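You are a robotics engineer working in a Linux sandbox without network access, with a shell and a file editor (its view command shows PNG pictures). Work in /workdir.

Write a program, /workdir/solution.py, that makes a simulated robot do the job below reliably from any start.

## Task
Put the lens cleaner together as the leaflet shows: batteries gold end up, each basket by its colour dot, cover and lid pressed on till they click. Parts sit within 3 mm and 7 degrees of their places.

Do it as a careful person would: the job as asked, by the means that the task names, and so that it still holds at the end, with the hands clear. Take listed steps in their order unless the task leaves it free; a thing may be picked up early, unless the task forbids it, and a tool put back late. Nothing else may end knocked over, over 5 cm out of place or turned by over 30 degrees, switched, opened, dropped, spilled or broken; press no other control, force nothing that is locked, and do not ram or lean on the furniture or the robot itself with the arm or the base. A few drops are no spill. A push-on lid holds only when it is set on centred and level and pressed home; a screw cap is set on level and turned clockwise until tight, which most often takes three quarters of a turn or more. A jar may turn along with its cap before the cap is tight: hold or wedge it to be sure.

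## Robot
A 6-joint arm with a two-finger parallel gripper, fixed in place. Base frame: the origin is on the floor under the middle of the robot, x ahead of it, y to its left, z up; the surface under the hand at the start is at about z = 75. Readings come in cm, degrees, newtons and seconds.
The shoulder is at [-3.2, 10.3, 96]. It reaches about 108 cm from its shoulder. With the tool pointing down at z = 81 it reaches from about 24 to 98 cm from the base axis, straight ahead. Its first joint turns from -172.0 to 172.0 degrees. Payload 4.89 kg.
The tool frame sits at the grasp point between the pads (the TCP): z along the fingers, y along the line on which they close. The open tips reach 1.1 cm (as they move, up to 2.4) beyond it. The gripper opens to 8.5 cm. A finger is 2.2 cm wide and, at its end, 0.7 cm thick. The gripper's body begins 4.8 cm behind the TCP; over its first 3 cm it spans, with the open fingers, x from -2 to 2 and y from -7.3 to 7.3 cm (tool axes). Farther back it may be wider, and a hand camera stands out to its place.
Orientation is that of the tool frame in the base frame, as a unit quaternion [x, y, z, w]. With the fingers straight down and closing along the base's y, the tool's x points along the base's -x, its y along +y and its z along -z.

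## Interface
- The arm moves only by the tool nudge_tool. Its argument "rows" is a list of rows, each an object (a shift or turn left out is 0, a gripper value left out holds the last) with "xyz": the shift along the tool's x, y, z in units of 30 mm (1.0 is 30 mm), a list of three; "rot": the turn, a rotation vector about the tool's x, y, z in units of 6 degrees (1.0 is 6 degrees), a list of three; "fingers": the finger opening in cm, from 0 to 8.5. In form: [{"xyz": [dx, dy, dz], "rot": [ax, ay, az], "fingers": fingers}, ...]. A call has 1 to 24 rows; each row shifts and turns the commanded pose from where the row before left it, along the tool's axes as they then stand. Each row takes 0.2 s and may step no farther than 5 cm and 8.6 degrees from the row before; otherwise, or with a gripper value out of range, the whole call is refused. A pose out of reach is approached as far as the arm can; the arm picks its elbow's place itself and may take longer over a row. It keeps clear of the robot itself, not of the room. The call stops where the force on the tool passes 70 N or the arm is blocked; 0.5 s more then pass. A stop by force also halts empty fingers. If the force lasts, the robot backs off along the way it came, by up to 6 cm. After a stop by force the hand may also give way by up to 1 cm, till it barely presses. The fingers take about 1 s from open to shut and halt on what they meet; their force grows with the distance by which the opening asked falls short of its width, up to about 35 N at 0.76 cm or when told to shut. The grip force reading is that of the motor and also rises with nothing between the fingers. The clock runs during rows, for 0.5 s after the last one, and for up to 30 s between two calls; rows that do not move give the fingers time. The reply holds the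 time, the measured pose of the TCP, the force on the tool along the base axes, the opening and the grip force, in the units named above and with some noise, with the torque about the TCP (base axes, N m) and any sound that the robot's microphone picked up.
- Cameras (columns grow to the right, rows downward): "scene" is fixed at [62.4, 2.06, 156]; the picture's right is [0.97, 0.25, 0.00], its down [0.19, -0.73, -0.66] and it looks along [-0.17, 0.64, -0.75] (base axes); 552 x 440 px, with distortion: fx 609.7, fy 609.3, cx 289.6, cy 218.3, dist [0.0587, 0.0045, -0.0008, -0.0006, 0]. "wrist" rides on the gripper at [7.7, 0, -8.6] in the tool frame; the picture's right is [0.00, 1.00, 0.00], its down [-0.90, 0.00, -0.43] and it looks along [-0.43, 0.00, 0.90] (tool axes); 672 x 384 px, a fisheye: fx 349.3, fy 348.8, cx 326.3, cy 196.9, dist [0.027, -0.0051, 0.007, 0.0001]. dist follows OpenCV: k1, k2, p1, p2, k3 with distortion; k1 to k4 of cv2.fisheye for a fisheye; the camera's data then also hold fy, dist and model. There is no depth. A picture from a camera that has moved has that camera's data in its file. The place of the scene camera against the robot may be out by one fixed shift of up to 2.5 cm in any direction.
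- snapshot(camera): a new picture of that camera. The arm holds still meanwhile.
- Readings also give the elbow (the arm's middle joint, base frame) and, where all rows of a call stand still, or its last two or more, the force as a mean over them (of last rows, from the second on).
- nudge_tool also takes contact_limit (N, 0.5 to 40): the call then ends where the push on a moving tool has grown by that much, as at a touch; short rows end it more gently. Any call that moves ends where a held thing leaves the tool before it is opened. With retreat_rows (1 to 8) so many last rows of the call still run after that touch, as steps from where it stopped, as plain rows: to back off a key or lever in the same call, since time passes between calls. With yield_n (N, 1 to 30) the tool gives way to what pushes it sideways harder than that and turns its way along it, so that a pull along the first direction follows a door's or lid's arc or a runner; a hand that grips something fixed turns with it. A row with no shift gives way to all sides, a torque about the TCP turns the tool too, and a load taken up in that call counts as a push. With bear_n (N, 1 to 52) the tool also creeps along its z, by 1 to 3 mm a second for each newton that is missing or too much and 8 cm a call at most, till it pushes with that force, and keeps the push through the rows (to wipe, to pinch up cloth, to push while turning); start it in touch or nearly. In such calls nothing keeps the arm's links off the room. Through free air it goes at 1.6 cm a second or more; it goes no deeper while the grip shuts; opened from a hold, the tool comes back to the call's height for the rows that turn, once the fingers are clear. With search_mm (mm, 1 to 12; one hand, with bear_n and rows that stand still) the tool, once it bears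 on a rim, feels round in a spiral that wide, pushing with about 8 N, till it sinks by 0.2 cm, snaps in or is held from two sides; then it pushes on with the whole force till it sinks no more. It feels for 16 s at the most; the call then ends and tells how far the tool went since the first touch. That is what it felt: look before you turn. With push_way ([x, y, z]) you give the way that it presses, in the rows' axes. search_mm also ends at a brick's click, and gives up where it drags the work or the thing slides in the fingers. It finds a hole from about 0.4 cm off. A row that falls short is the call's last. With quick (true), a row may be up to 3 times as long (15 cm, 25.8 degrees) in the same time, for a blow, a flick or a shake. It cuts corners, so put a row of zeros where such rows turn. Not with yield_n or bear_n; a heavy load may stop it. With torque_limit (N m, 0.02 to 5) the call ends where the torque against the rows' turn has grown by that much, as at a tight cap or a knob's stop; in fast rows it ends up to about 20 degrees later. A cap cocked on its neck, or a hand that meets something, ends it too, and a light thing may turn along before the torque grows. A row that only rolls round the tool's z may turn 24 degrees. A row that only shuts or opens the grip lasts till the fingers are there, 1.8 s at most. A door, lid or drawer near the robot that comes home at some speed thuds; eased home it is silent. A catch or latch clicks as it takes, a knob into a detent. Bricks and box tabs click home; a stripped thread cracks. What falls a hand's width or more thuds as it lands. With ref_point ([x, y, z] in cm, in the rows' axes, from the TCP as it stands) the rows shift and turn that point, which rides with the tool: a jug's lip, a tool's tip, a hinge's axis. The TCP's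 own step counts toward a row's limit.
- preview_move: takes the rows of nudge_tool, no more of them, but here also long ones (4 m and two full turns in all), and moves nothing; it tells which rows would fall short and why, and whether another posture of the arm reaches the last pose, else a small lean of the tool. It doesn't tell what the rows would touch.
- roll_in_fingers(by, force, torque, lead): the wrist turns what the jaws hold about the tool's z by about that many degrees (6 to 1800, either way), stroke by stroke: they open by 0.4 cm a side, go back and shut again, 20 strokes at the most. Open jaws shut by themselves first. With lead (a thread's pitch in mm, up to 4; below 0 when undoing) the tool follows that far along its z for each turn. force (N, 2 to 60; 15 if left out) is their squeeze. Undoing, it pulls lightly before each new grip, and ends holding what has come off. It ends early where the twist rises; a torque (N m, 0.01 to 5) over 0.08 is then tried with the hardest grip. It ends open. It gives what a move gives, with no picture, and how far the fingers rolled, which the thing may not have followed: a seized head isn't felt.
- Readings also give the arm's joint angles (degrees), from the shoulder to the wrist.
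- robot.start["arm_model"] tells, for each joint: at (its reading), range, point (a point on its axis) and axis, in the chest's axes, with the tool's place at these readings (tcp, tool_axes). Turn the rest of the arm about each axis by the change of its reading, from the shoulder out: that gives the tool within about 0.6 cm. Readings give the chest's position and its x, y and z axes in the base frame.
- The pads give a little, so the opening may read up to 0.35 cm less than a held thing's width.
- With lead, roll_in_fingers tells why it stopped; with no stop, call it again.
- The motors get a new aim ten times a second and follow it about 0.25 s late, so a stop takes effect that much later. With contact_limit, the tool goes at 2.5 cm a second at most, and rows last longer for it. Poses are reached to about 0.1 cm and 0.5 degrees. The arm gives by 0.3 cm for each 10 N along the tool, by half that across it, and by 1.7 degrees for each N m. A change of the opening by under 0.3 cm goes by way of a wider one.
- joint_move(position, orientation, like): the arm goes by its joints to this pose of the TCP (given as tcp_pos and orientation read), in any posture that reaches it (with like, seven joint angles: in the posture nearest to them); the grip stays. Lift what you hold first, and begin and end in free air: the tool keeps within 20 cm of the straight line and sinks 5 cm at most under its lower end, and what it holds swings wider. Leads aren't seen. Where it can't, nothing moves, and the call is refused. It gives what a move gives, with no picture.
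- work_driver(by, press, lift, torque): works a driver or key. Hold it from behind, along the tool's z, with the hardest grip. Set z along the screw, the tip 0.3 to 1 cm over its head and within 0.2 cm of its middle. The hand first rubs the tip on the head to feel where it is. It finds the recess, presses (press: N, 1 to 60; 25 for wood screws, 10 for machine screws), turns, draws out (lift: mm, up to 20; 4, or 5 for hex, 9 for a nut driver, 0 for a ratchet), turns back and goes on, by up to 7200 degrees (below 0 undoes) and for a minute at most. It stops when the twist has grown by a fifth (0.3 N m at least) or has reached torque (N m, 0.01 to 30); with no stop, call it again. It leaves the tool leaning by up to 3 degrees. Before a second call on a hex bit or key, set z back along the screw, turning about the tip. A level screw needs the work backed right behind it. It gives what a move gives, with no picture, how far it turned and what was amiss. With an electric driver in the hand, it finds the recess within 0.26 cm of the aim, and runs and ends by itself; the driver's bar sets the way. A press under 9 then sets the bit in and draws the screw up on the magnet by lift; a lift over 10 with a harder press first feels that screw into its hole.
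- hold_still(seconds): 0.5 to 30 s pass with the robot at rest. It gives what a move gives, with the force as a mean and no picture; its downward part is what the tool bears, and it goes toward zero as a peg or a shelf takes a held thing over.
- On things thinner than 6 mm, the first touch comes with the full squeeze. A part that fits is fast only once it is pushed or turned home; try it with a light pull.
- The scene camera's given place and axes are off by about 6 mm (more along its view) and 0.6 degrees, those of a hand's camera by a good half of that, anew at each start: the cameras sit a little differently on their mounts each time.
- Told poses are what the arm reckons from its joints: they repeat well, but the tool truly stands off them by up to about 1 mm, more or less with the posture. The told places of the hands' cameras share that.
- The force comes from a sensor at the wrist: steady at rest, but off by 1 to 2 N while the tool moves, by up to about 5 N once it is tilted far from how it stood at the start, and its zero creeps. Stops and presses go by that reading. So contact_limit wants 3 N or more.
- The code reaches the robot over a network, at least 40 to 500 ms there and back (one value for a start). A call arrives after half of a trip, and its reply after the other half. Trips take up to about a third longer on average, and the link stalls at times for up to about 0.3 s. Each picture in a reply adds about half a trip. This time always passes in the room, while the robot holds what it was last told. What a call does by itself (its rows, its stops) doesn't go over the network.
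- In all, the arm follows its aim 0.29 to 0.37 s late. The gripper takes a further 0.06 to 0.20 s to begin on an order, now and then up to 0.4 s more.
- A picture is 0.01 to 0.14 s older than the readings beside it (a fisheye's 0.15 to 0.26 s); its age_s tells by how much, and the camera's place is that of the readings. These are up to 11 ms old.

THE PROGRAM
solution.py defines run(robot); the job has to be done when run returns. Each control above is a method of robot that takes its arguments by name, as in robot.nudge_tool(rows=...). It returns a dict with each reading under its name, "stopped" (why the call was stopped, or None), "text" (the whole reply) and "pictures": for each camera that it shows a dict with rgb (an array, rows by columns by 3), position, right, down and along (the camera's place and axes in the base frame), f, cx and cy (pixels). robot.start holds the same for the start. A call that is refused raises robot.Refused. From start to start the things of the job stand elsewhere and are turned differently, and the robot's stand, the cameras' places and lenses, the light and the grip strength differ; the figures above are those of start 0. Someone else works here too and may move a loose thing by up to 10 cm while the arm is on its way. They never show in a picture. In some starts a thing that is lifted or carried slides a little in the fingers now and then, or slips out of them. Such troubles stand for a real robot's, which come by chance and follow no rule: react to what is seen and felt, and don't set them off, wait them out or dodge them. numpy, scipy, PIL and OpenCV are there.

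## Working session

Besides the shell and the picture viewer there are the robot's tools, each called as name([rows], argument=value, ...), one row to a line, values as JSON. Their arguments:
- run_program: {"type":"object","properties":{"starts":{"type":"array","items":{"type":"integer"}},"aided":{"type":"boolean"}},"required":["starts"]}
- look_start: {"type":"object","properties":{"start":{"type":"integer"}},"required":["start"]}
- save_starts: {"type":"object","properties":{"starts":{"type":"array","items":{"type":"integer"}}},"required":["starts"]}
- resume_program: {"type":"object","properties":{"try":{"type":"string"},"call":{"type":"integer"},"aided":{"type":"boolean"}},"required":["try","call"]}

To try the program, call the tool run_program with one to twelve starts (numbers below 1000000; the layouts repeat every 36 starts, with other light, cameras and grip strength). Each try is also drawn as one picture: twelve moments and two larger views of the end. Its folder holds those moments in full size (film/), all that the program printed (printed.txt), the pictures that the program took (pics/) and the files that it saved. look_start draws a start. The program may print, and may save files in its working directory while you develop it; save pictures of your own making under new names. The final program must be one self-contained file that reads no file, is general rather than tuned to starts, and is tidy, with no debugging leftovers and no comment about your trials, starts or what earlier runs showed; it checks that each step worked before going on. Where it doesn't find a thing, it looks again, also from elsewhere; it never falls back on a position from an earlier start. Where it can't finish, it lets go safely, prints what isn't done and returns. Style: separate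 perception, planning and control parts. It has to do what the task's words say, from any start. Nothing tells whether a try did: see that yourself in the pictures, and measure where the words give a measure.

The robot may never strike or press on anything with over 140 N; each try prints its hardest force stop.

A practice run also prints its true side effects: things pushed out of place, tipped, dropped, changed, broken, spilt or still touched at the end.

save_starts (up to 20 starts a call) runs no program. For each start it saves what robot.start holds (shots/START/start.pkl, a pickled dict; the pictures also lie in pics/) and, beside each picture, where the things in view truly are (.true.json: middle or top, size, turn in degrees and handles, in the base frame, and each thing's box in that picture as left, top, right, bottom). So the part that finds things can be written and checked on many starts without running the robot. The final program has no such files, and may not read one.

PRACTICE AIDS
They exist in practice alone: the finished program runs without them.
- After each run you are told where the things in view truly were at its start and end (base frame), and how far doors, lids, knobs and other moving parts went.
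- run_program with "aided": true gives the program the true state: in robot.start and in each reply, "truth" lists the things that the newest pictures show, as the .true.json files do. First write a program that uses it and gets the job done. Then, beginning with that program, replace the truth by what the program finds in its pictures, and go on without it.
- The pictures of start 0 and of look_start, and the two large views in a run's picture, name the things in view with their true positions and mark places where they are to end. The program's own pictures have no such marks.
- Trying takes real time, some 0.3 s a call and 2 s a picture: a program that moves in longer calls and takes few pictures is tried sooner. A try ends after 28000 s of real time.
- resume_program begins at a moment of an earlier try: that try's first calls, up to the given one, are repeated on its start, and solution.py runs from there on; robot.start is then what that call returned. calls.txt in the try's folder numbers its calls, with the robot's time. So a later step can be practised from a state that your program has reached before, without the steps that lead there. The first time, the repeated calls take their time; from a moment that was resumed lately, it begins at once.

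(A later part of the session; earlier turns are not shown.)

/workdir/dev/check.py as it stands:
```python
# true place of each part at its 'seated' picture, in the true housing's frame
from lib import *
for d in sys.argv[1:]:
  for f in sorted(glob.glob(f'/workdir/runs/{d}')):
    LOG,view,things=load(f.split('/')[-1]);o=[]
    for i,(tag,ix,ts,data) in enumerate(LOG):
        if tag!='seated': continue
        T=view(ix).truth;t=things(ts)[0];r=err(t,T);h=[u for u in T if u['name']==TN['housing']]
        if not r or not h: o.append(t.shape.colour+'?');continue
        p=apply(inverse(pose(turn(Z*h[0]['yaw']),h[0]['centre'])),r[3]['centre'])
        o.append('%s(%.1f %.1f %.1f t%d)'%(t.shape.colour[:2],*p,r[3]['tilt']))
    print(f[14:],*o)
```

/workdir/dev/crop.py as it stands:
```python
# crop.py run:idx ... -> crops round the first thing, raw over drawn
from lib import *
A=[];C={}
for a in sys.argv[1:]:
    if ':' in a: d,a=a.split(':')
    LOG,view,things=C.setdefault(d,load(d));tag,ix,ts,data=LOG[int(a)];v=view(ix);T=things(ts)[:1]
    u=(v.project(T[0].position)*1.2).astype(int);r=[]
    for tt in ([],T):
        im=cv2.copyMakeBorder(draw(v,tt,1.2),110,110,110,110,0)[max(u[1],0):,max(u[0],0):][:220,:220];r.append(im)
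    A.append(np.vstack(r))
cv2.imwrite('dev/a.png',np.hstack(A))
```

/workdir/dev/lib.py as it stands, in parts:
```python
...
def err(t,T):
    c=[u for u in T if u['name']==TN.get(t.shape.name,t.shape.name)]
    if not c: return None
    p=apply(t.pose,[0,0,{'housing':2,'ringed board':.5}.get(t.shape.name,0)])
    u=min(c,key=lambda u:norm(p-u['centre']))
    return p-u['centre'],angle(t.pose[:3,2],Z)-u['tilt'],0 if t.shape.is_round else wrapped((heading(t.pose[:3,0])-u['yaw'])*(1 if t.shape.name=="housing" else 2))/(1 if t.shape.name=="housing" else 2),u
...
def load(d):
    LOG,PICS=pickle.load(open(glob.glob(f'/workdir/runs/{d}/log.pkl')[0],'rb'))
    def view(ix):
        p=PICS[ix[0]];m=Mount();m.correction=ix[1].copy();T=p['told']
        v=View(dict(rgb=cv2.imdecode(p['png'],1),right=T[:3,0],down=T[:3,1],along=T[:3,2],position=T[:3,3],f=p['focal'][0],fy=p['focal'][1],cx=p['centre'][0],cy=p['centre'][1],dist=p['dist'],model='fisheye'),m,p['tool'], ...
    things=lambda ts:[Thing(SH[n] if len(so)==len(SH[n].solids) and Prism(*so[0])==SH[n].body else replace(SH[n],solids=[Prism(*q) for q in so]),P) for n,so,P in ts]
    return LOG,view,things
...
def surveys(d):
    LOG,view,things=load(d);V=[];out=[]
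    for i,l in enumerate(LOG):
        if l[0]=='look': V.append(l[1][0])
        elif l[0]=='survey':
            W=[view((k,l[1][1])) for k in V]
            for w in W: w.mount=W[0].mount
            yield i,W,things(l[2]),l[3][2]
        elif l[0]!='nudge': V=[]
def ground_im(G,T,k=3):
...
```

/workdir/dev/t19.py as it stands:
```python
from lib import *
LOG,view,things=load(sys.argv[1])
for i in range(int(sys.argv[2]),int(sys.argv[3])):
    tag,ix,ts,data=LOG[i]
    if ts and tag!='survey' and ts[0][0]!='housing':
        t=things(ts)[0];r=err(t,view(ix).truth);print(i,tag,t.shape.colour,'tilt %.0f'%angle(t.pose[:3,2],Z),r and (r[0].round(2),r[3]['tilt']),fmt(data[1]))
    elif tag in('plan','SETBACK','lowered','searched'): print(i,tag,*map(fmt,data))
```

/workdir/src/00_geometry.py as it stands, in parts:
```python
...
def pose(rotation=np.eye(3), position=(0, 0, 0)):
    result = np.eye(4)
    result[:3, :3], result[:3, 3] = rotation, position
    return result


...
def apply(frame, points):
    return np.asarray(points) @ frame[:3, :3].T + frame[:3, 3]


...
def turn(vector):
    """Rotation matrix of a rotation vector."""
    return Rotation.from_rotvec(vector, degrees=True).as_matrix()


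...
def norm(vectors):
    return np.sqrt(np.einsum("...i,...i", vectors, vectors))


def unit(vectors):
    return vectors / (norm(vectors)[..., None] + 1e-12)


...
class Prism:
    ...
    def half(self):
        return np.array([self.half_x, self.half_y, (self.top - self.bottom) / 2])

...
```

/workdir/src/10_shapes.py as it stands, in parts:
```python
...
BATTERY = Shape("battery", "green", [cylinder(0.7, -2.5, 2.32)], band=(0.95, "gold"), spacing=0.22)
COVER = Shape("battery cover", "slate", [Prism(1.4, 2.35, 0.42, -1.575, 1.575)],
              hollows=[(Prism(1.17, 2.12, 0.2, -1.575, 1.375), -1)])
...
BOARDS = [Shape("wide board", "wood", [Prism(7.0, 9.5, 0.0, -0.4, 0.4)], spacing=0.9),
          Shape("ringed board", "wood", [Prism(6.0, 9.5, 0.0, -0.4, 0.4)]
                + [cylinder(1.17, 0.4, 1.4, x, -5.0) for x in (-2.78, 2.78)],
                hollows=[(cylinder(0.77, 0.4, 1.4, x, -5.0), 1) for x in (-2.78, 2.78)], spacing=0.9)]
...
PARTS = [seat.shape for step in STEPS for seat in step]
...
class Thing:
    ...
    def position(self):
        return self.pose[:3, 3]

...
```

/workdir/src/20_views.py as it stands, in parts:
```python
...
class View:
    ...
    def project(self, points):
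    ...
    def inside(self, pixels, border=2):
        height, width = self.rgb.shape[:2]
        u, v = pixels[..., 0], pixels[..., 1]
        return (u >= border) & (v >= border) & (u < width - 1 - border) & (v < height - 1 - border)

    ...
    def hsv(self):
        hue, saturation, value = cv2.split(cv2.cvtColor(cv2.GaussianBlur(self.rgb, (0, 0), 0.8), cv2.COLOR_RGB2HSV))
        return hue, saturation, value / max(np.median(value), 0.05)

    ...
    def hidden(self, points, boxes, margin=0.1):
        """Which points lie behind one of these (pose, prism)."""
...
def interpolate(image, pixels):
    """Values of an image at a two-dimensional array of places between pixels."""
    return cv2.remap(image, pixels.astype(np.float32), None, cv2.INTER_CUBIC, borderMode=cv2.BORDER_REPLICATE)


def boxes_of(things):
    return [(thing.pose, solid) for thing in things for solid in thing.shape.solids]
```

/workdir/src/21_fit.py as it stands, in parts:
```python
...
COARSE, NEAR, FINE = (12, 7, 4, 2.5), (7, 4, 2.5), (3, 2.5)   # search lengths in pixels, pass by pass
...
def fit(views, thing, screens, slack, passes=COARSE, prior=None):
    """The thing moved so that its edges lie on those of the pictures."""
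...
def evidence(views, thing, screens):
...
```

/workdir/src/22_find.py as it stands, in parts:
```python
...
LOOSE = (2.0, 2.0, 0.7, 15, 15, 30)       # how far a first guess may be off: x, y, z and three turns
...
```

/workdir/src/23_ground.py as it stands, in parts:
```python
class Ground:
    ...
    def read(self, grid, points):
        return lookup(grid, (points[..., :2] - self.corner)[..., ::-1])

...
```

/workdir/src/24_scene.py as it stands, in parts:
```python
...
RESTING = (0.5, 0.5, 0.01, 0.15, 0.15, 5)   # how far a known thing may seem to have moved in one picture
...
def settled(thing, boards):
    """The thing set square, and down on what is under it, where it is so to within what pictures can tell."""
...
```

run_program(starts=[38,41,44,47,48,49], aided=true)

```text
start 38: the program ran to its end; ended at 697 s after 316 calls; force stops 0; side effects: none; picture: runs/014_start38/film.png
truly, at the start (base frame, cm): lens cleaner housing middle [49.2, 51.7, 77.0], turned -124.0 degrees; green battery middle [67.1, 35.1, 77.5], turned -120.0 degrees; green battery middle [73.6, 55.4, 77.5], turned 144.0 degrees; rinsing tank middle [38.0, 58.3, 76.8], turned -94.0 degrees; red lens basket middle [34.2, 68.7, 77.2], turned 123.0 degrees; blue lens basket middle [39.9, 69.7, 77.2], turned 91.0 degrees; battery cover middle [56.4, 61.1, 76.6], turned -98.0 degrees; tank lid middle [48.9, 69.7, 76.6], turned 126.0 degrees; second lens cleaner parts board middle [58.9, 42.2, 75.9], turned -53.0 degrees
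truly, at the end (base frame, cm): lens cleaner housing middle [49.0, 51.2, 77.0], turned -124.0 degrees; rinsing tank middle [50.2, 52.9, 78.2], turned -124.0 degrees; battery cover middle [46.9, 48.1, 79.4], turned -124.0 degrees; tank lid middle [50.2, 52.9, 79.7], turned 56.0 degrees; second lens cleaner parts board middle [58.9, 42.2, 75.9], turned -53.0 degrees; first lens cleaner parts board middle [42.6, 68.5, 75.4], turned -45.0 degrees; lens cleaner leaflet middle [66.4, 79.9, 88.3], turned -45.0 degrees; screw pump middle [85.1, 43.3, 86.5], turned -38.0 degrees; lens solution bottle middle [85.1, 43.3, 85.6], turned -38.0 degrees; funnel middle [40.3, 86.9, 78.1], turned -5.0 degrees; blue flip lid middle [92.2, 61.7, 83.7], turned to -0.0 degrees (shut 0.0, open 150.0)
truly, parts that move: pump head slides from 0 (shut) to 13 (open) mm: -0 at the start, -0 to -0 on the way, -0 at the end; blue flip lid turns from 0 (shut) to 150 (open) degrees: -0 at the start, -0 to -0 on the way, -0 at the end; blue flip lid turns from 0 (shut) to 150 (open) degrees: -0 at the start, -0 to -0 on the way, -0 at the end; blue flip lid turns from 0 (shut) to 150 (open) degrees: -0 at the start, -0 to -0 on the way, -0 at the end; pink flip lid turns from 0 (shut) to 150 (open) degrees: -0 at the start, -0 to -0 on the way, -0 at the end
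Setback: the battery slipped out of the fingers.
Setback: the battery slipped out of the fingers.
Setback: the rinsing tank slipped out of the fingers.
Setback: the blue basket is not where it was.
Setback: the red basket slipped out of the fingers.
Setback: the blue basket slipped out of the fingers.
Setback: the tank lid slipped out of the fingers.
The lens cleaner is put together.

start 41: the program ran to its end; ended at 774 s after 333 calls; force stops 0; side effects: none; picture: runs/014_start41/film.png
truly, at the start (base frame, cm): lens cleaner housing middle [63.7, 52.7, 77.0], turned 137.0 degrees; green battery middle [82.4, 34.3, 77.5], turned 91.0 degrees; green battery middle [76.3, 61.5, 77.5], turned -86.0 degrees; rinsing tank middle [45.3, 61.0, 76.2], turned 129.0 degrees; red lens basket middle [46.6, 68.2, 77.2], turned 28.0 degrees; blue lens basket middle [57.7, 61.8, 77.2], turned -49.0 degrees; battery cover middle [73.1, 56.6, 76.6], turned 18.0 degrees; tank lid middle [64.3, 70.2, 76.6], turned 151.0 degrees
truly, at the end (base frame, cm): lens cleaner housing middle [63.7, 52.7, 77.0], turned 137.0 degrees; rinsing tank middle [65.3, 51.3, 78.2], turned 137.0 degrees; battery cover middle [60.9, 55.3, 79.4], turned -43.0 degrees; tank lid middle [65.3, 51.3, 79.7], turned -43.0 degrees; second lens cleaner parts board middle [79.1, 46.1, 75.9], turned -45.0 degrees; first lens cleaner parts board middle [55.6, 67.2, 75.4], turned -48.0 degrees; lens solution bottle middle [99.3, 43.3, 85.6], turned -38.0 degrees; lens cleaner leaflet middle [83.3, 82.4, 88.3], turned -46.0 degrees; blue flip lid middle [101.4, 65.4, 83.7], turned to -0.0 degrees (shut 0.0, open 150.0); bottle cap middle [101.4, 65.4, 82.4], turned -35.0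 degrees; funnel middle [54.5, 86.9, 78.1], turned -5.0 degrees; blue-capped travel bottle middle [101.4, 65.4, 79.0], turned -35.0 degrees
truly, parts that move: blue flip lid turns from 0 (shut) to 150 (open) degrees: -0 at the start, -0 to -0 on the way, -0 at the end; pump head slides from 0 (shut) to 13 (open) mm: -0 at the start, -0 to -0 on the way, -0 at the end; blue flip lid turns from 0 (shut) to 150 (open) degrees: -0 at the start, -0 to -0 on the way, -0 at the end; blue flip lid turns from 0 (shut) to 150 (open) degrees: -0 at the start, -0 to -0 on the way, -0 at the end; middle desk drawer slides from 0 (shut) to 390 (open) mm: 0 at the start, 0 to 0 on the way, 0 at the end; pink flip lid turns from 0 (shut) to 150 (open) degrees: -0 at the start, -0 to -0 on the way, -0 at the end
Setback: the battery slipped out of the fingers.
Setback: the battery slipped out of the fingers.
Setback: the battery is not where it was.
Setback: the red basket slipped out of the fingers.
Setback: the tank lid slipped out of the fingers.
Setback: the tank lid is not where it was.
The lens cleaner is put together.

start 44: the program ran to its end; ended at 524 s after 238 calls; force stops 0; side effects: none; picture: runs/014_start44/film.png
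truly, at the start (base frame, cm): lens cleaner housing middle [65.5, 46.6, 77.0], turned -64.0 degrees; green battery middle [50.8, 63.0, 78.3], turned 121.0 degrees; green battery middle [70.1, 57.5, 77.5], turned -54.0 degrees; rinsing tank middle [53.4, 39.9, 76.2], turned -87.0 degrees; red lens basket middle [46.3, 65.4, 76.4], turned 148.0 degrees; blue lens basket middle [48.8, 54.3, 77.2], turned 74.0 degrees; battery cover middle [75.5, 33.0, 77.4], turned -59.0 degrees; tank lid middle [59.5, 64.7, 76.6], turned -44.0 degrees; second lens cleaner parts board middle [74.6, 32.0, 75.9], turned -36.0 degrees; pump head middle [95.6, 32.8, 99.8], slid to -0.0 (shut 0.0, open 1.3); screw pump middle [95.7, 32.7, 86.5], turned -38.0 degrees
truly, at the end (base frame, cm): lens cleaner housing middle [65.4, 46.6, 77.0], turned -64.0 degrees; rinsing tank middle [64.5, 48.4, 78.2], turned -64.0 degrees; battery cover middle [67.1, 43.2, 79.4], turned -64.0 degrees; tank lid middle [64.5, 48.4, 79.7], turned 116.0 degrees; first lens cleaner parts board middle [54.9, 59.9, 75.4], turned -44.0 degrees; second lens cleaner parts board middle [74.6, 32.0, 75.9], turned -36.0 degrees; lens cleaner leaflet middle [77.1, 72.7, 88.3], turned -40.0 degrees; pump head middle [95.6, 32.8, 99.8], slid to -0.0 (shut 0.0, open 1.3); screw pump middle [95.7, 32.7, 86.5], turned -38.0 degrees; blue flip lid middle [97.8, 54.8, 83.7], turned to -0.0 degrees (shut 0.0, open 150.0); bottle cap middle [97.8, 54.8, 82.4], turned -35.0 degrees; lens solution bottle middle [95.7, 32.7, 85.6], turned -38.0 degrees; funnel middle [50.9, 76.3, 78.1], turned -5.0 degrees; blue-capped travel bottle middle [97.8, 54.8, 79.0], turned -35.0 degrees; blue flip lid middle [102.8, 51.1, 83.7],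 turned to -0.0 degrees (shut 0.0, open 150.0); bottle cap middle [102.8, 51.1, 82.4], turned -70.0 degrees
truly, parts that move: pump head slides from 0 (shut) to 13 (open) mm: -0 at the start, -0 to -0 on the way, -0 at the end; pink flip lid turns from 0 (shut) to 150 (open) degrees: -0 at the start, -0 to -0 on the way, -0 at the end; blue flip lid turns from 0 (shut) to 150 (open) degrees: -0 at the start, -0 to -0 on the way, -0 at the end; blue flip lid turns from 0 (shut) to 150 (open) degrees: -0 at the start, -0 to -0 on the way, -0 at the end; blue flip lid turns from 0 (shut) to 150 (open) degrees: -0 at the start, -0 to -0 on the way, -0 at the end; top desk drawer slides from 0 (shut) to 390 (open) mm: 0 at the start, 0 to 0 on the way, 0 at the end
Setback: the battery slipped out of the fingers.
Setback: the battery cannot be taken where it lies.
Setback: the rinsing tank slipped out of the fingers.
Setback: the red basket is not where it was.
Setback: the blue basket slipped out of the fingers.
The lens cleaner is put together.

start 47: the program ran to its end; ended at 583 s after 265 calls; force stops 0; side effects: none; picture: runs/014_start47/film.png
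truly, at the start (base frame, cm): lens cleaner housing middle [57.6, 60.5, 77.0], turned -45.0 degrees; green battery middle [63.7, 67.7, 77.5], turned 92.0 degrees; green battery middle [58.4, 47.5, 78.3], turned -143.0 degrees; rinsing tank middle [49.3, 55.9, 76.2], turned -44.0 degrees; red lens basket middle [34.9, 74.1, 76.4], turned -37.0 degrees; blue lens basket middle [47.4, 64.2, 77.2], turned 166.0 degrees; battery cover middle [81.2, 56.2, 76.6], turned -165.0 degrees; tank lid middle [56.1, 77.1, 76.3], turned -45.0 degrees
truly, at the end (base frame, cm): lens cleaner housing middle [57.6, 60.5, 77.0], turned -45.0 degrees; rinsing tank middle [56.1, 62.1, 78.2], turned -45.0 degrees; battery cover middle [60.2, 57.8, 79.4], turned 135.0 degrees; tank lid middle [56.1, 62.1, 79.7], turned -45.0 degrees; first lens cleaner parts board middle [46.2, 71.7, 75.4], turned -46.0 degrees; second lens cleaner parts board middle [66.7, 48.2, 75.9], turned -49.0 degrees; lens cleaner leaflet middle [71.7, 87.2, 88.3], turned -37.0 degrees; funnel middle [43.9, 90.4, 78.1], turned -5.0 degrees; blue flip lid middle [90.7, 68.9, 83.7], turned to -0.0 degrees (shut 0.0, open 150.0); bottle cap middle [90.8, 68.9, 82.4], turned -35.0 degrees; lens solution bottle middle [88.7, 46.8, 85.6], turned -38.0 degrees; blue-capped travel bottle middle [90.8, 68.9, 79.0], turned -35.0 degrees; blue flip lid middle [95.7, 65.2, 83.7], turned to -0.0 degrees (shut 0.0, open 150.0); bottle cap middle [95.7, 65.2, 82.4], turned -70.0 degrees; blue-capped travel bottle middle [95.7, 65.2, 79.0], turned -70.0 degrees
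truly, parts that move: pump head slides from 0 (shut) to 13 (open) mm: -0 at the start, -0 to -0 on the way, -0 at the end; blue flip lid turns from 0 (shut) to 150 (open) degrees: -0 at the start, -0 to -0 on the way, -0 at the end; blue flip lid turns from 0 (shut) to 150 (open) degrees: -0 at the start, -0 to -0 on the way, -0 at the end; blue flip lid turns from 0 (shut) to 150 (open) degrees: -0 at the start, -0 to -0 on the way, -0 at the end
Setback: the battery cover slipped out of the fingers.
Setback: the rinsing tank slipped out of the fingers.
Setback: the red basket slipped out of the fingers.
Setback: the blue basket slipped out of the fingers.
The lens cleaner is put together.

start 48: the program ran to its end; ended at 1302 s after 455 calls; force stops 0; side effects: none; picture: runs/014_start48/film.png
truly, at the start (base frame, cm): lens cleaner housing middle [58.5, 53.0, 77.0], turned -46.0 degrees; green battery middle [78.6, 36.6, 77.5], turned 175.0 degrees; green battery middle [66.8, 32.7, 78.3], turned 118.0 degrees; rinsing tank middle [54.5, 44.3, 76.2], turned 129.0 degrees; red lens basket middle [46.1, 66.1, 77.2], turned -122.0 degrees; blue lens basket middle [52.7, 61.2, 77.2], turned 28.0 degrees; battery cover middle [65.9, 59.3, 76.6], turned 60.0 degrees; tank lid middle [57.4, 67.7, 76.4], turned 147.0 degrees; second lens cleaner parts board middle [68.4, 42.6, 75.9], turned -45.0 degrees; pump head middle [88.5, 39.9, 99.8], slid to -0.0 (shut 0.0, open 1.3); screw pump middle [88.7, 39.7, 86.5], turned -38.0 degrees; lens solution bottle middle [88.7, 39.7, 85.6], turned -38.0 degrees; first lens cleaner parts board middle [46.1, 64.3, 75.4], turned -46.0 degrees
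truly, at the end (base frame, cm): lens cleaner housing middle [58.5, 53.0, 77.0], turned -47.0 degrees; rinsing tank middle [57.0, 54.6, 78.2], turned 133.0 degrees; battery cover middle [61.1, 50.3, 79.4], turned 134.0 degrees; tank lid middle [57.0, 54.6, 79.7], turned 133.0 degrees; first lens cleaner parts board middle [46.1, 64.3, 75.4], turned -46.0 degrees; second lens cleaner parts board middle [68.4, 42.6, 75.9], turned -45.0 degrees; lens cleaner leaflet middle [70.5, 78.4, 88.3], turned -46.0 degrees; funnel middle [43.9, 83.4, 78.1], turned -5.0 degrees; blue flip lid middle [90.7, 61.8, 83.7], turned to -0.0 degrees (shut 0.0, open 150.0); bottle cap middle [90.8, 61.8, 82.4], turned -35.0 degrees; lens solution bottle middle [88.7, 39.7, 85.6], turned -38.0 degrees; blue-capped travel bottle middle [90.8, 61.8, 79.0], turned -35.0 degrees; blue flip lid middle [95.7, 58.1, 83.7], turned to -0.0 degrees (shut 0.0, open 150.0); bottle cap middle [95.7, 58.1, 82.4], turned -70.0 degrees; blue-capped travel bottle middle [95.7, 58.1, 79.0], turned -70.0 degrees
truly, parts that move: pump head slides from 0 (shut) to 13 (open) mm: -0 at the start, -0 to -0 on the way, -0 at the end; blue flip lid turns from 0 (shut) to 150 (open) degrees: -0 at the start, -0 to -0 on the way, -0 at the end; blue flip lid turns from 0 (shut) to 150 (open) degrees: -0 at the start, -0 to -0 on the way, -0 at the end; blue flip lid turns from 0 (shut) to 150 (open) degrees: -0 at the start, -0 to -0 on the way, -0 at the end; pink flip lid turns from 0 (shut) to 150 (open) degrees: -0 at the start, -0 to -0 on the way, -0 at the end
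Setback: the battery slipped out of the fingers.
Setback: the battery cover slipped out of the fingers.
Setback: the battery cover is not where it was.
Setback: the rinsing tank slipped out of the fingers.
Setback: the red basket slipped out of the fingers.
Setback: the blue basket slipped out of the fingers.
The lens cleaner is put together.

start 49: the program ran to its end; ended at 492 s after 219 calls; force stops 0; side effects: none; picture: runs/014_start49/film.png
truly, at the start (base frame, cm): lens cleaner housing middle [71.8, 53.4, 77.0], turned -45.0 degrees; green battery middle [76.4, 31.7, 77.5], turned 88.0 degrees; green battery middle [66.3, 42.0, 77.5], turned 128.0 degrees; rinsing tank middle [55.5, 54.4, 76.9], turned -166.0 degrees; red lens basket middle [54.4, 72.1, 76.4], turned 49.0 degrees; blue lens basket middle [62.7, 64.2, 77.2], turned 40.0 degrees; battery cover middle [83.5, 53.6, 77.2], turned -146.0 degrees; tank lid middle [68.2, 68.1, 76.6], turned 59.0 degrees
truly, at the end (base frame, cm): lens cleaner housing middle [71.7, 53.4, 77.0], turned -45.0 degrees; rinsing tank middle [70.3, 55.0, 78.2], turned 135.0 degrees; battery cover middle [74.4, 50.7, 79.4], turned 135.0 degrees; tank lid middle [70.3, 55.0, 79.7], turned -45.0 degrees; first lens cleaner parts board middle [60.4, 63.8, 75.4], turned -46.0 degrees; lens cleaner leaflet middle [83.0, 78.0, 88.3], turned -45.0 degrees; second lens cleaner parts board middle [85.4, 43.4, 75.9], turned -32.0 degrees; funnel middle [58.0, 83.4, 78.1], turned -5.0 degrees; blue flip lid middle [104.9, 61.8, 83.7], turned to -0.0 degrees (shut 0.0, open 150.0); bottle cap middle [104.9, 61.8, 82.4], turned -35.0 degrees; lens solution bottle middle [102.8, 39.7, 85.6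], turned -38.0 degrees; blue-capped travel bottle middle [104.9, 61.8, 79.0], turned -35.0 degrees; bottle cap middle [109.9, 58.1, 82.4], turned -70.0 degrees; blue-capped travel bottle middle [109.9, 58.1, 79.0], turned -70.0 degrees
truly, parts that move: pump head slides from 0 (shut) to 13 (open) mm: -0 at the start, -0 to -0 on the way, -0 at the end; blue flip lid turns from 0 (shut) to 150 (open) degrees: -0 at the start, -0 to -0 on the way, -0 at the end; blue flip lid turns from 0 (shut) to 150 (open) degrees: -0 at the start, -0 to -0 on the way, -0 at the end; blue flip lid turns from 0 (shut) to 150 (open) degrees: -0 at the start, -0 to -0 on the way, -0 at the end; pink flip lid turns from 0 (shut) to 150 (open) degrees: -0 at the start, -0 to -0 on the way, -0 at the end
Setback: the battery slipped out of the fingers.
Setback: the red basket slipped out of the fingers.
Setback: the tank lid slipped out of the fingers.
The lens cleaner is put together.
```

```bash
cd /workdir; python dev/sum.py '014_*' | cut -c1-1200; python dev/check.py '014_*' '013_*' | sed -E 's/\([^)]* t0\)//g'
```

```text
014_start38 | 19 green !!28 slip ?46 | 65 green 0.1 | 83 green !!92 slip | 111 green c8 t35/55 0.0 | 130 slate 1.3 1.2 S(0.09 0.0) | 161 mint !!170 slip | 188 mint 0.5 0.4 S(0.60 -0.1) low-conf214:0.02 !!215 et is not where it was | 235 red !!244 slip | 264 red -0.0 | 282 blue !!291 slip | 310 blue>T c8 t45/45 held2(0.1 4) | 325 blue 0.0 | 343 teal !!352 slip | 370 teal 0.1
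014_start41 | 19 green !!28 slip | 48 green 0.1 | 66 green !!75 slip | 94 green>T c18 t0/0 low100:0.28 low-conf106:0.36 !!107 ry is not where it was | 126 green>T c19 t0/0 | 141 green>T c14 t25/65 | 156 green 0.1 low-seat170:0.54 | 174 slate 1.2 1.2 S(0.14 0.1) | 205 mint -0.0 | 223 red !!232 slip | 252 red -0.0 | 270 blue 0.8 0.0 | 295 teal c3 t16/16 !!304 slip | 324 teal>T c26 t25/65 low-conf338:0.36 !!339 id is not where it was | 357 teal>T c12 t45/45 | 372 teal 0.5 0.5 S(0.08 0.1)
014_start44 | 19 green 0.1 | 37 green !!46 slip !!62 be taken where it lies | 81 green>T c26 t19/12 | 95 green c8 t25/65 0.0 | 113 slate 1.2 1.2 S(0.13 0.0) | 144 mint !!153 slip | 171 mint -0.0 low-conf187:0.02 !!188 et is not where it was | 208 red -0.0 | 226 blue !!235 slip | 254 blue 0.0 | 273 teal 0.1
014_start47 | 19 green -0.1 | 37 green 0.1 | 55 slate !!64 slip | 84 slate>T c18 t12/35 held2(0.4 4) | 98 slate c4 t45/45 held2(0.1 1) 1.1 1.1 S(0.19 -0.1) | 130 mint !!139 slip | 157 mint c4 t19/0 0.7 0.7 S(0.14 -0.0) | 185 red !!194 slip | 214 red 0.0 | 232 blue !!241 slip | 260 blue 1.0 0.0 | 285 teal>T c7 t11/25 | 299 teal 0.6 0.2
014_start48 | 19 green !!28 slip | 48 green 0.1 low-seat62:0.54 | 66 green 0.2 | 84 slate !!93 slip low-conf109:0.57 | 111 slate held1(0.2 0) low117:0.50 2.7 2.7 S(0.32 2.7) 2.7 S(0.28 2.7) 2.7 S(0.22 2.7) low-conf160:0.52 | 162 slate held2(0.2 6) 2.7 2.7 S(0.32 2.7) 2.7 S(0.42 2.7) 2.7 S(0.40 2.8) low-conf211:0.54 | 213 slate 2.9 2.9 S(0.36 2.9) 2.9 S(0.25 2.9) 2.9 S(0.28 2.9) held2(0.0 5) low-conf262:0.48 !!263 er is not where it was low-conf279:0.55 | 281 slate c3 t35/55 2.7 2.7 S(0.29 2.7) 2.8 S(0.31 2.8) 2.8 S(0.29 2.8) | 335 slate>T c19 t45/45 | 351 slate c3 t35/55 held2(0.1 2) 0.1 | 374 mint !!383 slip | 401 mint -0.1 | 419 red !!428 slip | 448 blue !!457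 slip | 477 blue c3 t34/8 0.0 | 496 red>T c12 t38/55 | 510 red 0.0 | 535 teal c4 t23/25 0.5 0.5 S(0.27 0.1)
014_start49 | 19 green !!28 slip TOP(0.16 ) | 57 green 0.1 | 75 slate 1.2 -0.0 | 103 mint 0.1 | 121 red !!130 slip | 150 red held2(0.1 1) 1.0 low163:0.35 | 173 red 0.0 low-seat187:0.56 | 191 blue 0.0 | 209 teal !!218 slip low-conf234:0.53 | 236 teal>T c6 t5/8 low242:0.31 | 250 teal held2(0.1 1) 0.0
014_start38 gr gr sl mi re bl te
014_start41 gr gr sl mi re bl te
014_start44 gr gr sl mi re bl te
014_start47 gr gr sl mi re bl te
014_start48 gr gr sl mi bl re te
014_start49 gr gr sl mi re(-3.5 0.1 1.8 t180) bl te
013_start36 gr gr sl mi bl re te
013_start38 gr gr sl mi re bl
013_start39 gr gr sl mi re bl te
013_start41 gr gr
013_start44 gr gr sl
013_start45 gr gr sl mi re bl te
```

```bash
cd /workdir; python dev/t19.py 014_start49 144 190 | grep -v "seat?"; python dev/t19.py 014_start48 105 112;  python dev/crop.py 014_start49:148 171 187 014_start48:109 160 117; cp dev/a.png dev/b.png; python dev/crop.py 014_start49:153 156 189 194 197 73; python -c "
import cv2,numpy as np
cv2.imwrite('dev/a.png',np.vstack([cv2.imread('dev/b.png'),cv2.imread('dev/a.png')[:220]]))"
```

```text
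148 confirm red tilt 0 (array([ 0.02, -0.  ,  0.  ]), 180) (0.67, 0.7, 0.99, 76)
150 plan red basket True 1.86 2.48 0.16 0.00
153 gripped red tilt 0 (array([ 0.01,  0.05, -0.  ]), 179) (0.45, 0.48, 0.99, 63)
156 held2 red tilt 1 (array([-0.03,  0.12, -0.16]), 179) [0.39 0.48 0.54]
160 lowered [-0.03 -0.02 1.88 -0.0 0.0 0.1] 0.90
163 held0 red tilt 0 (array([ 0.06,  0.07, -0.11]), 179) [0.35 0.35 0.35]
165 held0 red tilt 0 (array([-0.03,  0.01, -0.05]), 179) [0.57 0.62 0.62]
171 confirm red tilt 0 (array([-0.1 , -0.04, -0.  ]), 180) (0.62, 0.65, 0.99, 82)
173 plan red basket True 1.41 2.48 0.20 0.14
176 gripped red tilt 1 (array([-0.02, -0.  , -0.  ]), 180) (0.59, 0.63, 0.99, 69)
179 held0 red tilt 0 (array([-0.07, -0.  ,  0.03]), 179) [0.55 0.56 0.59]
183 lowered [0.06 -0.05 0.90 -0.0 0.0 -0.1] 0.90
187 seated red tilt 1 (array([-0.14, -0.  , -0.  ]), 180) (0.56, 0.59, 0.99, 60)
189 confirm blue tilt 0 (array([-0.03,  0.06,  0.  ]), 0) (0.83, 0.87, 0.99, 83)
109 confirm slate tilt 0 (array([-0.18,  0.14,  0.18]), 90) (0.57, 0.6, 0.99, 73)
111 plan battery cover True 0.48 4.70 0.04 0.00
```

View /workdir/dev/a.png

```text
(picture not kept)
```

```bash
cd /workdir; cat > dev/t22.py <<'E'
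exec(open('/workdir/dev/lib.py').read())
import collections
def rough(view,t,end,screens):
    b=t.shape.body;g=np.array([(x,y,0) for x in np.linspace(-1,1,11) for y in np.linspace(-1,1,11) if not b.is_round or x*x+y*y<=1.01])
    p=apply(t.pose,g*(b.half-.32)+end*b.half[2]*Z);px=view.project(p)
    facing=end*t.pose[:3,2]@unit(view.eye-p.mean(0));ok=view.inside(px)&~view.hidden(p,view.hand+screens,.3)
    if facing<.3 or ok.mean()<.8: return None
    s=np.log(interpolate(view.hsv[2],px[None,ok])[0].clip(0)+.1);A=g[ok]+Z
    return (s-A@np.linalg.lstsq(A,s,rcond=None)[0]).std()
R=collections.defaultdict(list)
for d in [f[5:] for p in sys.argv[1:] for f in sorted(glob.glob('runs/'+p))]:
    for i,W,T,c in surveys(d):
        TT=sum([w.truth for w in W],[])
        for t in T:
            if t.shape not in PARTS or t.shape in (BATTERY,): continue
            r=err(t,TT)
            if not r or norm(r[0])>.5 or 15<abs(r[1])<165: continue
            sign=1 if abs(r[1])<90 else -1;sc=boxes_of([u for u in T if u is not t and u.shape not in BOARDS])
            for end in (1,-1):
                x=[q for q in (rough(v,t,end,sc) for v in W) if q is not None]
                if x: R[t.shape.colour,'open' if end*sign==t.shape.hollows[0][1] else 'shut'].append((round(float(np.median(x)),3),d[2:3]+d[9:]+':%d'%i,len(x)))
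for k in sorted(R): print(k,len(R[k]),np.median([a[0] for a in R[k]]),sorted(R[k])[:5] if k[1]=='open' else sorted(R[k])[-5:])
E
sed -i "s/elif l\[0\]!='nudge': V=\[\]/elif l[0] not in ('nudge','seat?'): V=[]/" dev/lib.py
python dev/t22.py '01[0-4]_*';  python dev/t18.py '014_start48:94:battery cover' '014_start48:264:battery cover' | sed 's/np.float64//g; s/\([0-9]\.[0-9][0-9]\)[0-9]*/\1/g'
```

```text
('blue', 'open') 126 0.1135 [(0.068, '014:133', 3), (0.074, '17:13', 5), (0.084, '113:13', 5), (0.09, '025:13', 1), (0.091, '235:106', 5)]
('blue', 'shut') 3 0.058 [(0.044, '025:13', 1), (0.058, '014:13', 1), (0.078, '438:306', 2)]
('mint', 'open') 108 0.39 [(0.258, '438:15', 3), (0.266, '338:13', 3), (0.287, '345:42', 6), (0.299, '230:59', 6), (0.301, '112:13', 3)]
('red', 'open') 114 0.106 [(0.03, '448:444', 1), (0.034, '229:13', 1), (0.061, '448:473', 3), (0.072, '230:13', 6), (0.072, '444:167', 5)]
('red', 'shut') 6 0.033 [(0.019, '449:146', 6), (0.031, '021:13', 4), (0.035, '021:26', 7), (0.043, '027:13', 2), (0.084, '028:13', 4)]
('slate', 'open') 1 0.041 [(0.041, '339:178', 2)]
('slate', 'shut') 96 0.0295 [(0.046, '345:42', 2), (0.047, '336:105', 5), (0.05, '345:13', 5), (0.056, '336:13', 5), (0.122, '448:277', 4)]
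('teal', 'open') 4 0.128 [(0.122, '441:318', 5), (0.128, '338:258', 5), (0.128, '345:220', 6), (0.138, '345:254', 1)]
('teal', 'shut') 134 0.031 [(0.057, '336:118', 10), (0.058, '336:86', 5), (0.06, '336:71', 10), (0.062, '336:105', 5), (0.068, '336:58', 5)]
014_start48:94:battery cover 107
   [61.09 50.33 79.27] [61.65 50.26 77.89] 27 -50 0.00 Evidence(edges=(0.43), colour=(0.79), vivid=(0.44), samples=503)
   -> True 2 [] [('housing', array([-0.08,  0.02,  0.  ]), 0)]
014_start48:264:battery cover 277
   [61.09 50.34 79.28] [61.67 50.18 78.06] 11 -45 0.00 Evidence(edges=(0.45), colour=(0.82), vivid=(0.45), samples=379)
   [67.34 56.39 76.97] [67.27 56.48 76.21] 1 15 0.82 Evidence(edges=(0.79), colour=(0.99), vivid=(0.80), samples=413)
   -> True 2 [] [('housing', array([-0.07,  0.02,  0.  ]), 0)]
```

```bash
cd /workdir; python - <<'E'
s=open('dev/t22.py').read()
s=s[:s.index('R=coll')]+'''R=collections.defaultdict(list)
for d in [f[5:] for p in sys.argv[1:] for f in sorted(glob.glob('runs/'+p))]:
    LOG,view,things=load(d)
    for i,(tag,ix,ts,data) in enumerate(LOG):
        if tag not in('confirm','seated') or ts[0][0] in('housing','battery') or data[1][0]<.45: continue
        t=things(ts)[0];v=view(ix);r=err(t,v.truth)
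        if not r or norm(r[0])>.5: continue
        sign=1 if abs(r[1])<135 else -1
        for end in (1,-1):
            x=rough(v,t,end,[])
            if x is not None: R[t.shape.colour,tag[0],'open' if end*sign==t.shape.hollows[0][1] else 'shut'].append((round(float(x),3),d[2:3]+d[9:]+':%d'%i,round(float(end*t.pose[:3,2]@unit(v.eye-t.position)),1)))
for k in sorted(R): print(k,len(R[k]),np.median([a[0] for a in R[k]]),sorted(R[k])[:5] if k[2]=='open' else sorted(R[k])[-5:])
'''
open('dev/t23.py','w').write(s)
E
python dev/t23.py '01[0-4]_*'; cat > dev/t24.py <<'E'
exec(open('/workdir/dev/t22.py').read().split('R=coll')[0])
for d,k in (('014_start48',94),('014_start48',264),('014_start47',65),('013_start39',165),('014_start47',0),('011_start12',0),('011_start3',0)):
    i,W,T,c=[s for s in surveys(d) if s[0]>=k][0];t=[t for t in T if t.shape is COVER][0];sc=boxes_of([u for u in T if u is not t and u.shape not in BOARDS]);B=[u for u in T if u.shape in BOARDS]
    LOG,view,things=load(d);j=[j for j in range(i,len(LOG)) if LOG[j][0]=='confirm' and LOG[j][2][0][0]==COVER.name][0];cv=view(LOG[j][1])
    V=sorted([v for v in W if v.inside(v.project(t.position),8)],key=lambda v:norm(v.eye-t.position)+50*v.hidden(t.position[None],v.hand)[0])[:4]
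    print(d,i,err(t,sum([w.truth for w in W],[]))[3]['tilt'])
    for a in (0,90,180,270):
        u=fit(V,Thing(COVER,t.pose@pose(turn(Y*a))),sc,LOOSE,NEAR);e=evidence(V,u,sc);w=fit([cv],settled(u,B),sc,RESTING);f=evidence([cv],w,sc)
        R=lambda V,u:[np.median([q for q in (rough(v,u,end,sc) for v in V) if q is not None] or [0]).round(3) for end in (-1,1)]
        print('  ',a,'up %.0f  %.2f w%.0f'%(u.pose[2,2],e.score,e.weight),*R(V,u),'| close %.2f w%.0f'%(f.score,f.weight),*R([cv],w))
E
python dev/t24.py
```

```text
('blue', 'c', 'open') 53 0.118 [(0.085, '232:129', 0.9), (0.087, '19:108', 0.9), (0.088, '112:125', 0.9), (0.088, '229:98', 0.9), (0.089, '18:118', 0.9)]
('blue', 's', 'open') 40 0.129 [(0.086, '13:141', 0.9), (0.088, '229:114', 0.9), (0.09, '025:161', 0.9), (0.093, '230:134', 0.9), (0.094, '17:160', 0.9)]
('mint', 'c', 'open') 51 0.496 [(0.327, '224:89', 0.8), (0.342, '339:396', 0.9), (0.37, '449:101', 0.9), (0.374, '17:74', 0.9), (0.39, '222:72', 0.9)]
('mint', 's', 'open') 41 0.451 [(0.338, '031:88', 0.9), (0.346, '015:123', 0.9), (0.347, '224:115', 0.8), (0.351, '339:412', 0.9), (0.355, '13:105', 0.9)]
('red', 'c', 'open') 47 0.097 [(0.066, '18:90', 0.9), (0.067, '449:119', 0.9), (0.076, '112:107', 0.9), (0.076, '117:91', 0.9), (0.077, '448:508', 0.9)]
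('red', 'c', 'shut') 2 0.0245 [(0.021, '449:148', 0.9), (0.028, '449:171', 0.9)]
('red', 's', 'open') 37 0.088 [(0.06, '232:127', 0.9), (0.069, '111:116', 0.9), (0.069, '338:186', 0.9), (0.074, '234:107', 0.9), (0.075, '113:113', 0.9)]
('red', 's', 'shut') 1 0.013 [(0.013, '449:187', 0.9)]
('slate', 'c', 'open') 2 0.2845 [(0.219, '448:331', 0.9), (0.35, '447:80', 0.8)]
('slate', 'c', 'shut') 49 0.036 [(0.073, '014:52', 0.9), (0.073, '336:138', 0.5), (0.074, '031:51', 0.9), (0.074, '15:51', 0.9), (0.232, '448:279', 0.9)]
('slate', 's', 'shut') 40 0.037 [(0.051, '441:201', 0.9), (0.059, '219:77', 0.9), (0.068, '449:99', 0.8), (0.074, '111:80', 0.7), (0.084, '232:80', 0.9)]
('teal', 'c', 'open') 27 0.213 [(0.181, '441:322', 0.6), (0.193, '338:263', 0.9), (0.195, '338:550', 0.9), (0.197, '338:684', 0.9), (0.201, '338:418', 0.9)]
('teal', 'c', 'shut') 58 0.066 [(0.105, '338:233', 0.9), (0.105, '438:341', 0.9), (0.107, '448:529', 1.0), (0.116, '118:126', 0.7), (0.13, '112:146', 1.0)]
('teal', 's', 'shut') 41 0.053 [(0.095, '118:145', 0.7), (0.106, '234:148', 0.9), (0.11, '112:173', 1.0), (0.113, '444:291', 0.9), (0.127, '117:170', 0.9)]
014_start48 107 90
   0 up 1  0.65 w101 0.0 0.064 | close 0.57 w20 0.0 0.034
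   90 up 0  0.77 w153 0.112 0.0 | close 0.71 w49 0.14 0.0
   180 up -1  0.60 w95 0.064 0.0 | close 0.44 w16 0.024 0.0
   270 up -0  0.77 w152 0.0 0.112 | close 0.64 w28 0.0 0.143
014_start48 277 90
   0 up -0  0.82 w165 0.0 0.099 | close 0.56 w13 0.0 0.0
   90 up -1  0.60 w91 0.041 0.0 | close 0.36 w-4 0.14 0.0
   180 up 0  0.82 w165 0.099 0.0 | close 0.51 w16 0.0 0.0
   270 up 1  0.64 w96 0.0 0.041 | close 0.38 w-0 0.0 0.075
014_start47 78 140
   0 up 1  0.81 w138 0.0 0.137 | close 0.72 w24 0.0 0.351
   90 up -1  0.57 w64 0.083 0.0 | close 0.46 w10 0.102 0.0
   180 up -1  0.80 w139 0.137 0.0 | close 0.73 w44 0.357 0.0
   270 up 1  0.61 w70 0.0 0.083 | close 0.54 w14 0.0 0.124
013_start39 178 90
   0 up -0  0.84 w186 0.042 0.0 | close 0.78 w33 0.0 0.0
   90 up -1  0.58 w80 0.061 0.0 | close 0.29 w-11 0.052 0.0
   180 up 0  0.84 w186 0.0 0.042 | close 0.78 w33 0.0 0.0
   270 up 1  0.61 w88 0.0 0.058 | close 0.34 w-2 0.0 0.066
014_start47 15 0
   0 up 1  0.86 w172 0.0 0.034 | close 0.69 w31 0.0 0.034
   90 up 0  0.68 w116 0.0 0.039 | close 0.45 w11 0.0 0.028
   180 up -1  0.83 w169 0.034 0.0 | close 0.47 w19 0.034 0.0
   270 up -0  0.68 w116 0.039 0.0 | close 0.36 w5 0.029 0.0
011_start12 13 0
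   0 up -1  0.80 w164 0.021 0.0 | close 0.48 w19 0.028 0.0
   90 up 0  0.44 w24 0.0 0.066 | close 0.41 w7 0.0 0.0
   180 up 1  0.89 w175 0.0 0.021 | close 0.63 w25 0.0 0.028
   270 up -0  0.44 w24 0.066 0.0 | close 0.41 w7 0.0 0.0
011_start3 13 0
   0 up 1  0.78 w145 0.0 0.032 | close 0.60 w24 0.0 0.052
   90 up 0  0.60 w85 0.0 0.043 | close 0.43 w10 0.0 0.049
   180 up -1  0.76 w143 0.032 0.0 | close 0.44 w15 0.052 0.0
   270 up -0  0.60 w83 0.043 0.0 | close 0.36 w4 0.05 0.0
```

```bash
cd /workdir; sed -i 's/A=g\[ok\]+Z/x,y=g[ok,:2].T;A=np.c_[x,y,x*x,x*y,y*y,x*0+1]/' dev/t22.py dev/t23.py; (python dev/t22.py '01[0-4]_*' > /tmp/a.txt &  python dev/t23.py '01[0-4]_*'; wait; cat /tmp/a.txt) | grep -v mint | cut -c1-170; python dev/t24.py | awk 'NR<=20' | grep -v "w[6-9][0-9] "
```

```text
('blue', 'c', 'open') 53 0.097 [(0.063, '031:130', 0.9), (0.068, '021:103', 0.9), (0.069, '025:145', 0.9), (0.072, '229:98', 0.9), (0.074, '112:125', 0.9)]
('blue', 's', 'open') 40 0.1 [(0.062, '230:134', 0.9), (0.074, '336:285', 0.9), (0.077, '13:141', 0.9), (0.079, '031:153', 0.9), (0.079, '220:143', 0.9)]
('red', 'c', 'open') 47 0.08 [(0.062, '18:90', 0.9), (0.064, '113:97', 0.9), (0.064, '449:119', 0.9), (0.067, '112:107', 0.9), (0.067, '448:417', 0.9)]
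('red', 'c', 'shut') 2 0.019 [(0.016, '449:148', 0.9), (0.022, '449:171', 0.9)]
('red', 's', 'open') 37 0.065 [(0.042, '338:186', 0.9), (0.051, '031:113', 0.9), (0.051, '232:127', 0.9), (0.055, '224:140', 0.9), (0.056, '113:113', 0.9)]
('red', 's', 'shut') 1 0.012 [(0.012, '449:187', 0.9)]
('slate', 'c', 'open') 2 0.266 [(0.205, '448:331', 0.9), (0.327, '447:80', 0.8)]
('slate', 'c', 'shut') 49 0.028 [(0.043, '023:51', 0.9), (0.046, '336:138', 0.5), (0.053, '014:52', 0.9), (0.059, '234:51', 0.9), (0.201, '448:279', 0.9)]
('slate', 's', 'shut') 40 0.026 [(0.046, '229:77', 0.8), (0.047, '224:87', 0.9), (0.05, '449:99', 0.8), (0.054, '232:80', 0.9), (0.068, '111:80', 0.7)]
('teal', 'c', 'open') 27 0.177 [(0.128, '441:322', 0.6), (0.16, '338:550', 0.9), (0.163, '338:263', 0.9), (0.166, '338:638', 0.9), (0.168, '338:684', 0.9)]
('teal', 'c', 'shut') 58 0.044 [(0.065, '447:297', 0.9), (0.066, '118:126', 0.7), (0.067, '449:248', 0.9), (0.069, '014:182', 0.9), (0.08, '112:146', 1.0)]
('teal', 's', 'shut') 41 0.041 [(0.069, '027:165', 0.9), (0.069, '444:291', 0.9), (0.072, '447:323', 0.9), (0.073, '112:173', 1.0), (0.077, '226:188', 0.8)]
('blue', 'open') 126 0.068 [(0.044, '014:133', 3), (0.047, '338:40', 5), (0.049, '17:13', 5), (0.051, '023:13', 2), (0.054, '230:13', 5)]
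('blue', 'shut') 3 0.033 [(0.032, '025:13', 1), (0.033, '014:13', 1), (0.039, '438:306', 2)]
('red', 'open') 114 0.069 [(0.027, '229:13', 1), (0.03, '448:444', 1), (0.042, '448:473', 3), (0.048, '19:13', 3), (0.052, '447:78', 6)]
('red', 'shut') 6 0.0235 [(0.017, '449:146', 6), (0.023, '021:13', 4), (0.024, '021:26', 7), (0.028, '027:13', 2), (0.046, '028:13', 4)]
('slate', 'open') 1 0.034 [(0.034, '339:178', 2)]
('slate', 'shut') 96 0.0215 [(0.031, '345:42', 2), (0.033, '023:13', 5), (0.033, '339:13', 4), (0.037, '336:13', 5), (0.103, '448:277', 4)]
('teal', 'open') 4 0.1115 [(0.108, '345:220', 6), (0.11, '338:258', 5), (0.113, '441:318', 5), (0.118, '345:254', 1)]
('teal', 'shut') 134 0.022 [(0.038, '336:105', 5), (0.039, '336:13', 5), (0.04, '336:118', 10), (0.04, '336:267', 5), (0.04, '441:353', 2)]
014_start48 107 90
   0 up 1  0.65 w101 0.0 0.028 | close 0.57 w20 0.0 0.031
   90 up 0  0.77 w153 0.092 0.0 | close 0.71 w49 0.097 0.0
   270 up -0  0.77 w152 0.0 0.092 | close 0.64 w28 0.0 0.098
014_start48 277 90
   0 up -0  0.82 w165 0.0 0.089 | close 0.56 w13 0.0 0.0
   180 up 0  0.82 w165 0.089 0.0 | close 0.51 w16 0.0 0.0
014_start47 78 140
   0 up 1  0.81 w138 0.0 0.105 | close 0.72 w24 0.0 0.328
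   180 up -1  0.80 w139 0.103 0.0 | close 0.73 w44 0.331 0.0
013_start39 178 90
   0 up -0  0.84 w186 0.035 0.0 | close 0.78 w33 0.0 0.0
   180 up 0  0.84 w186 0.0 0.035 | close 0.78 w33 0.0 0.0
```

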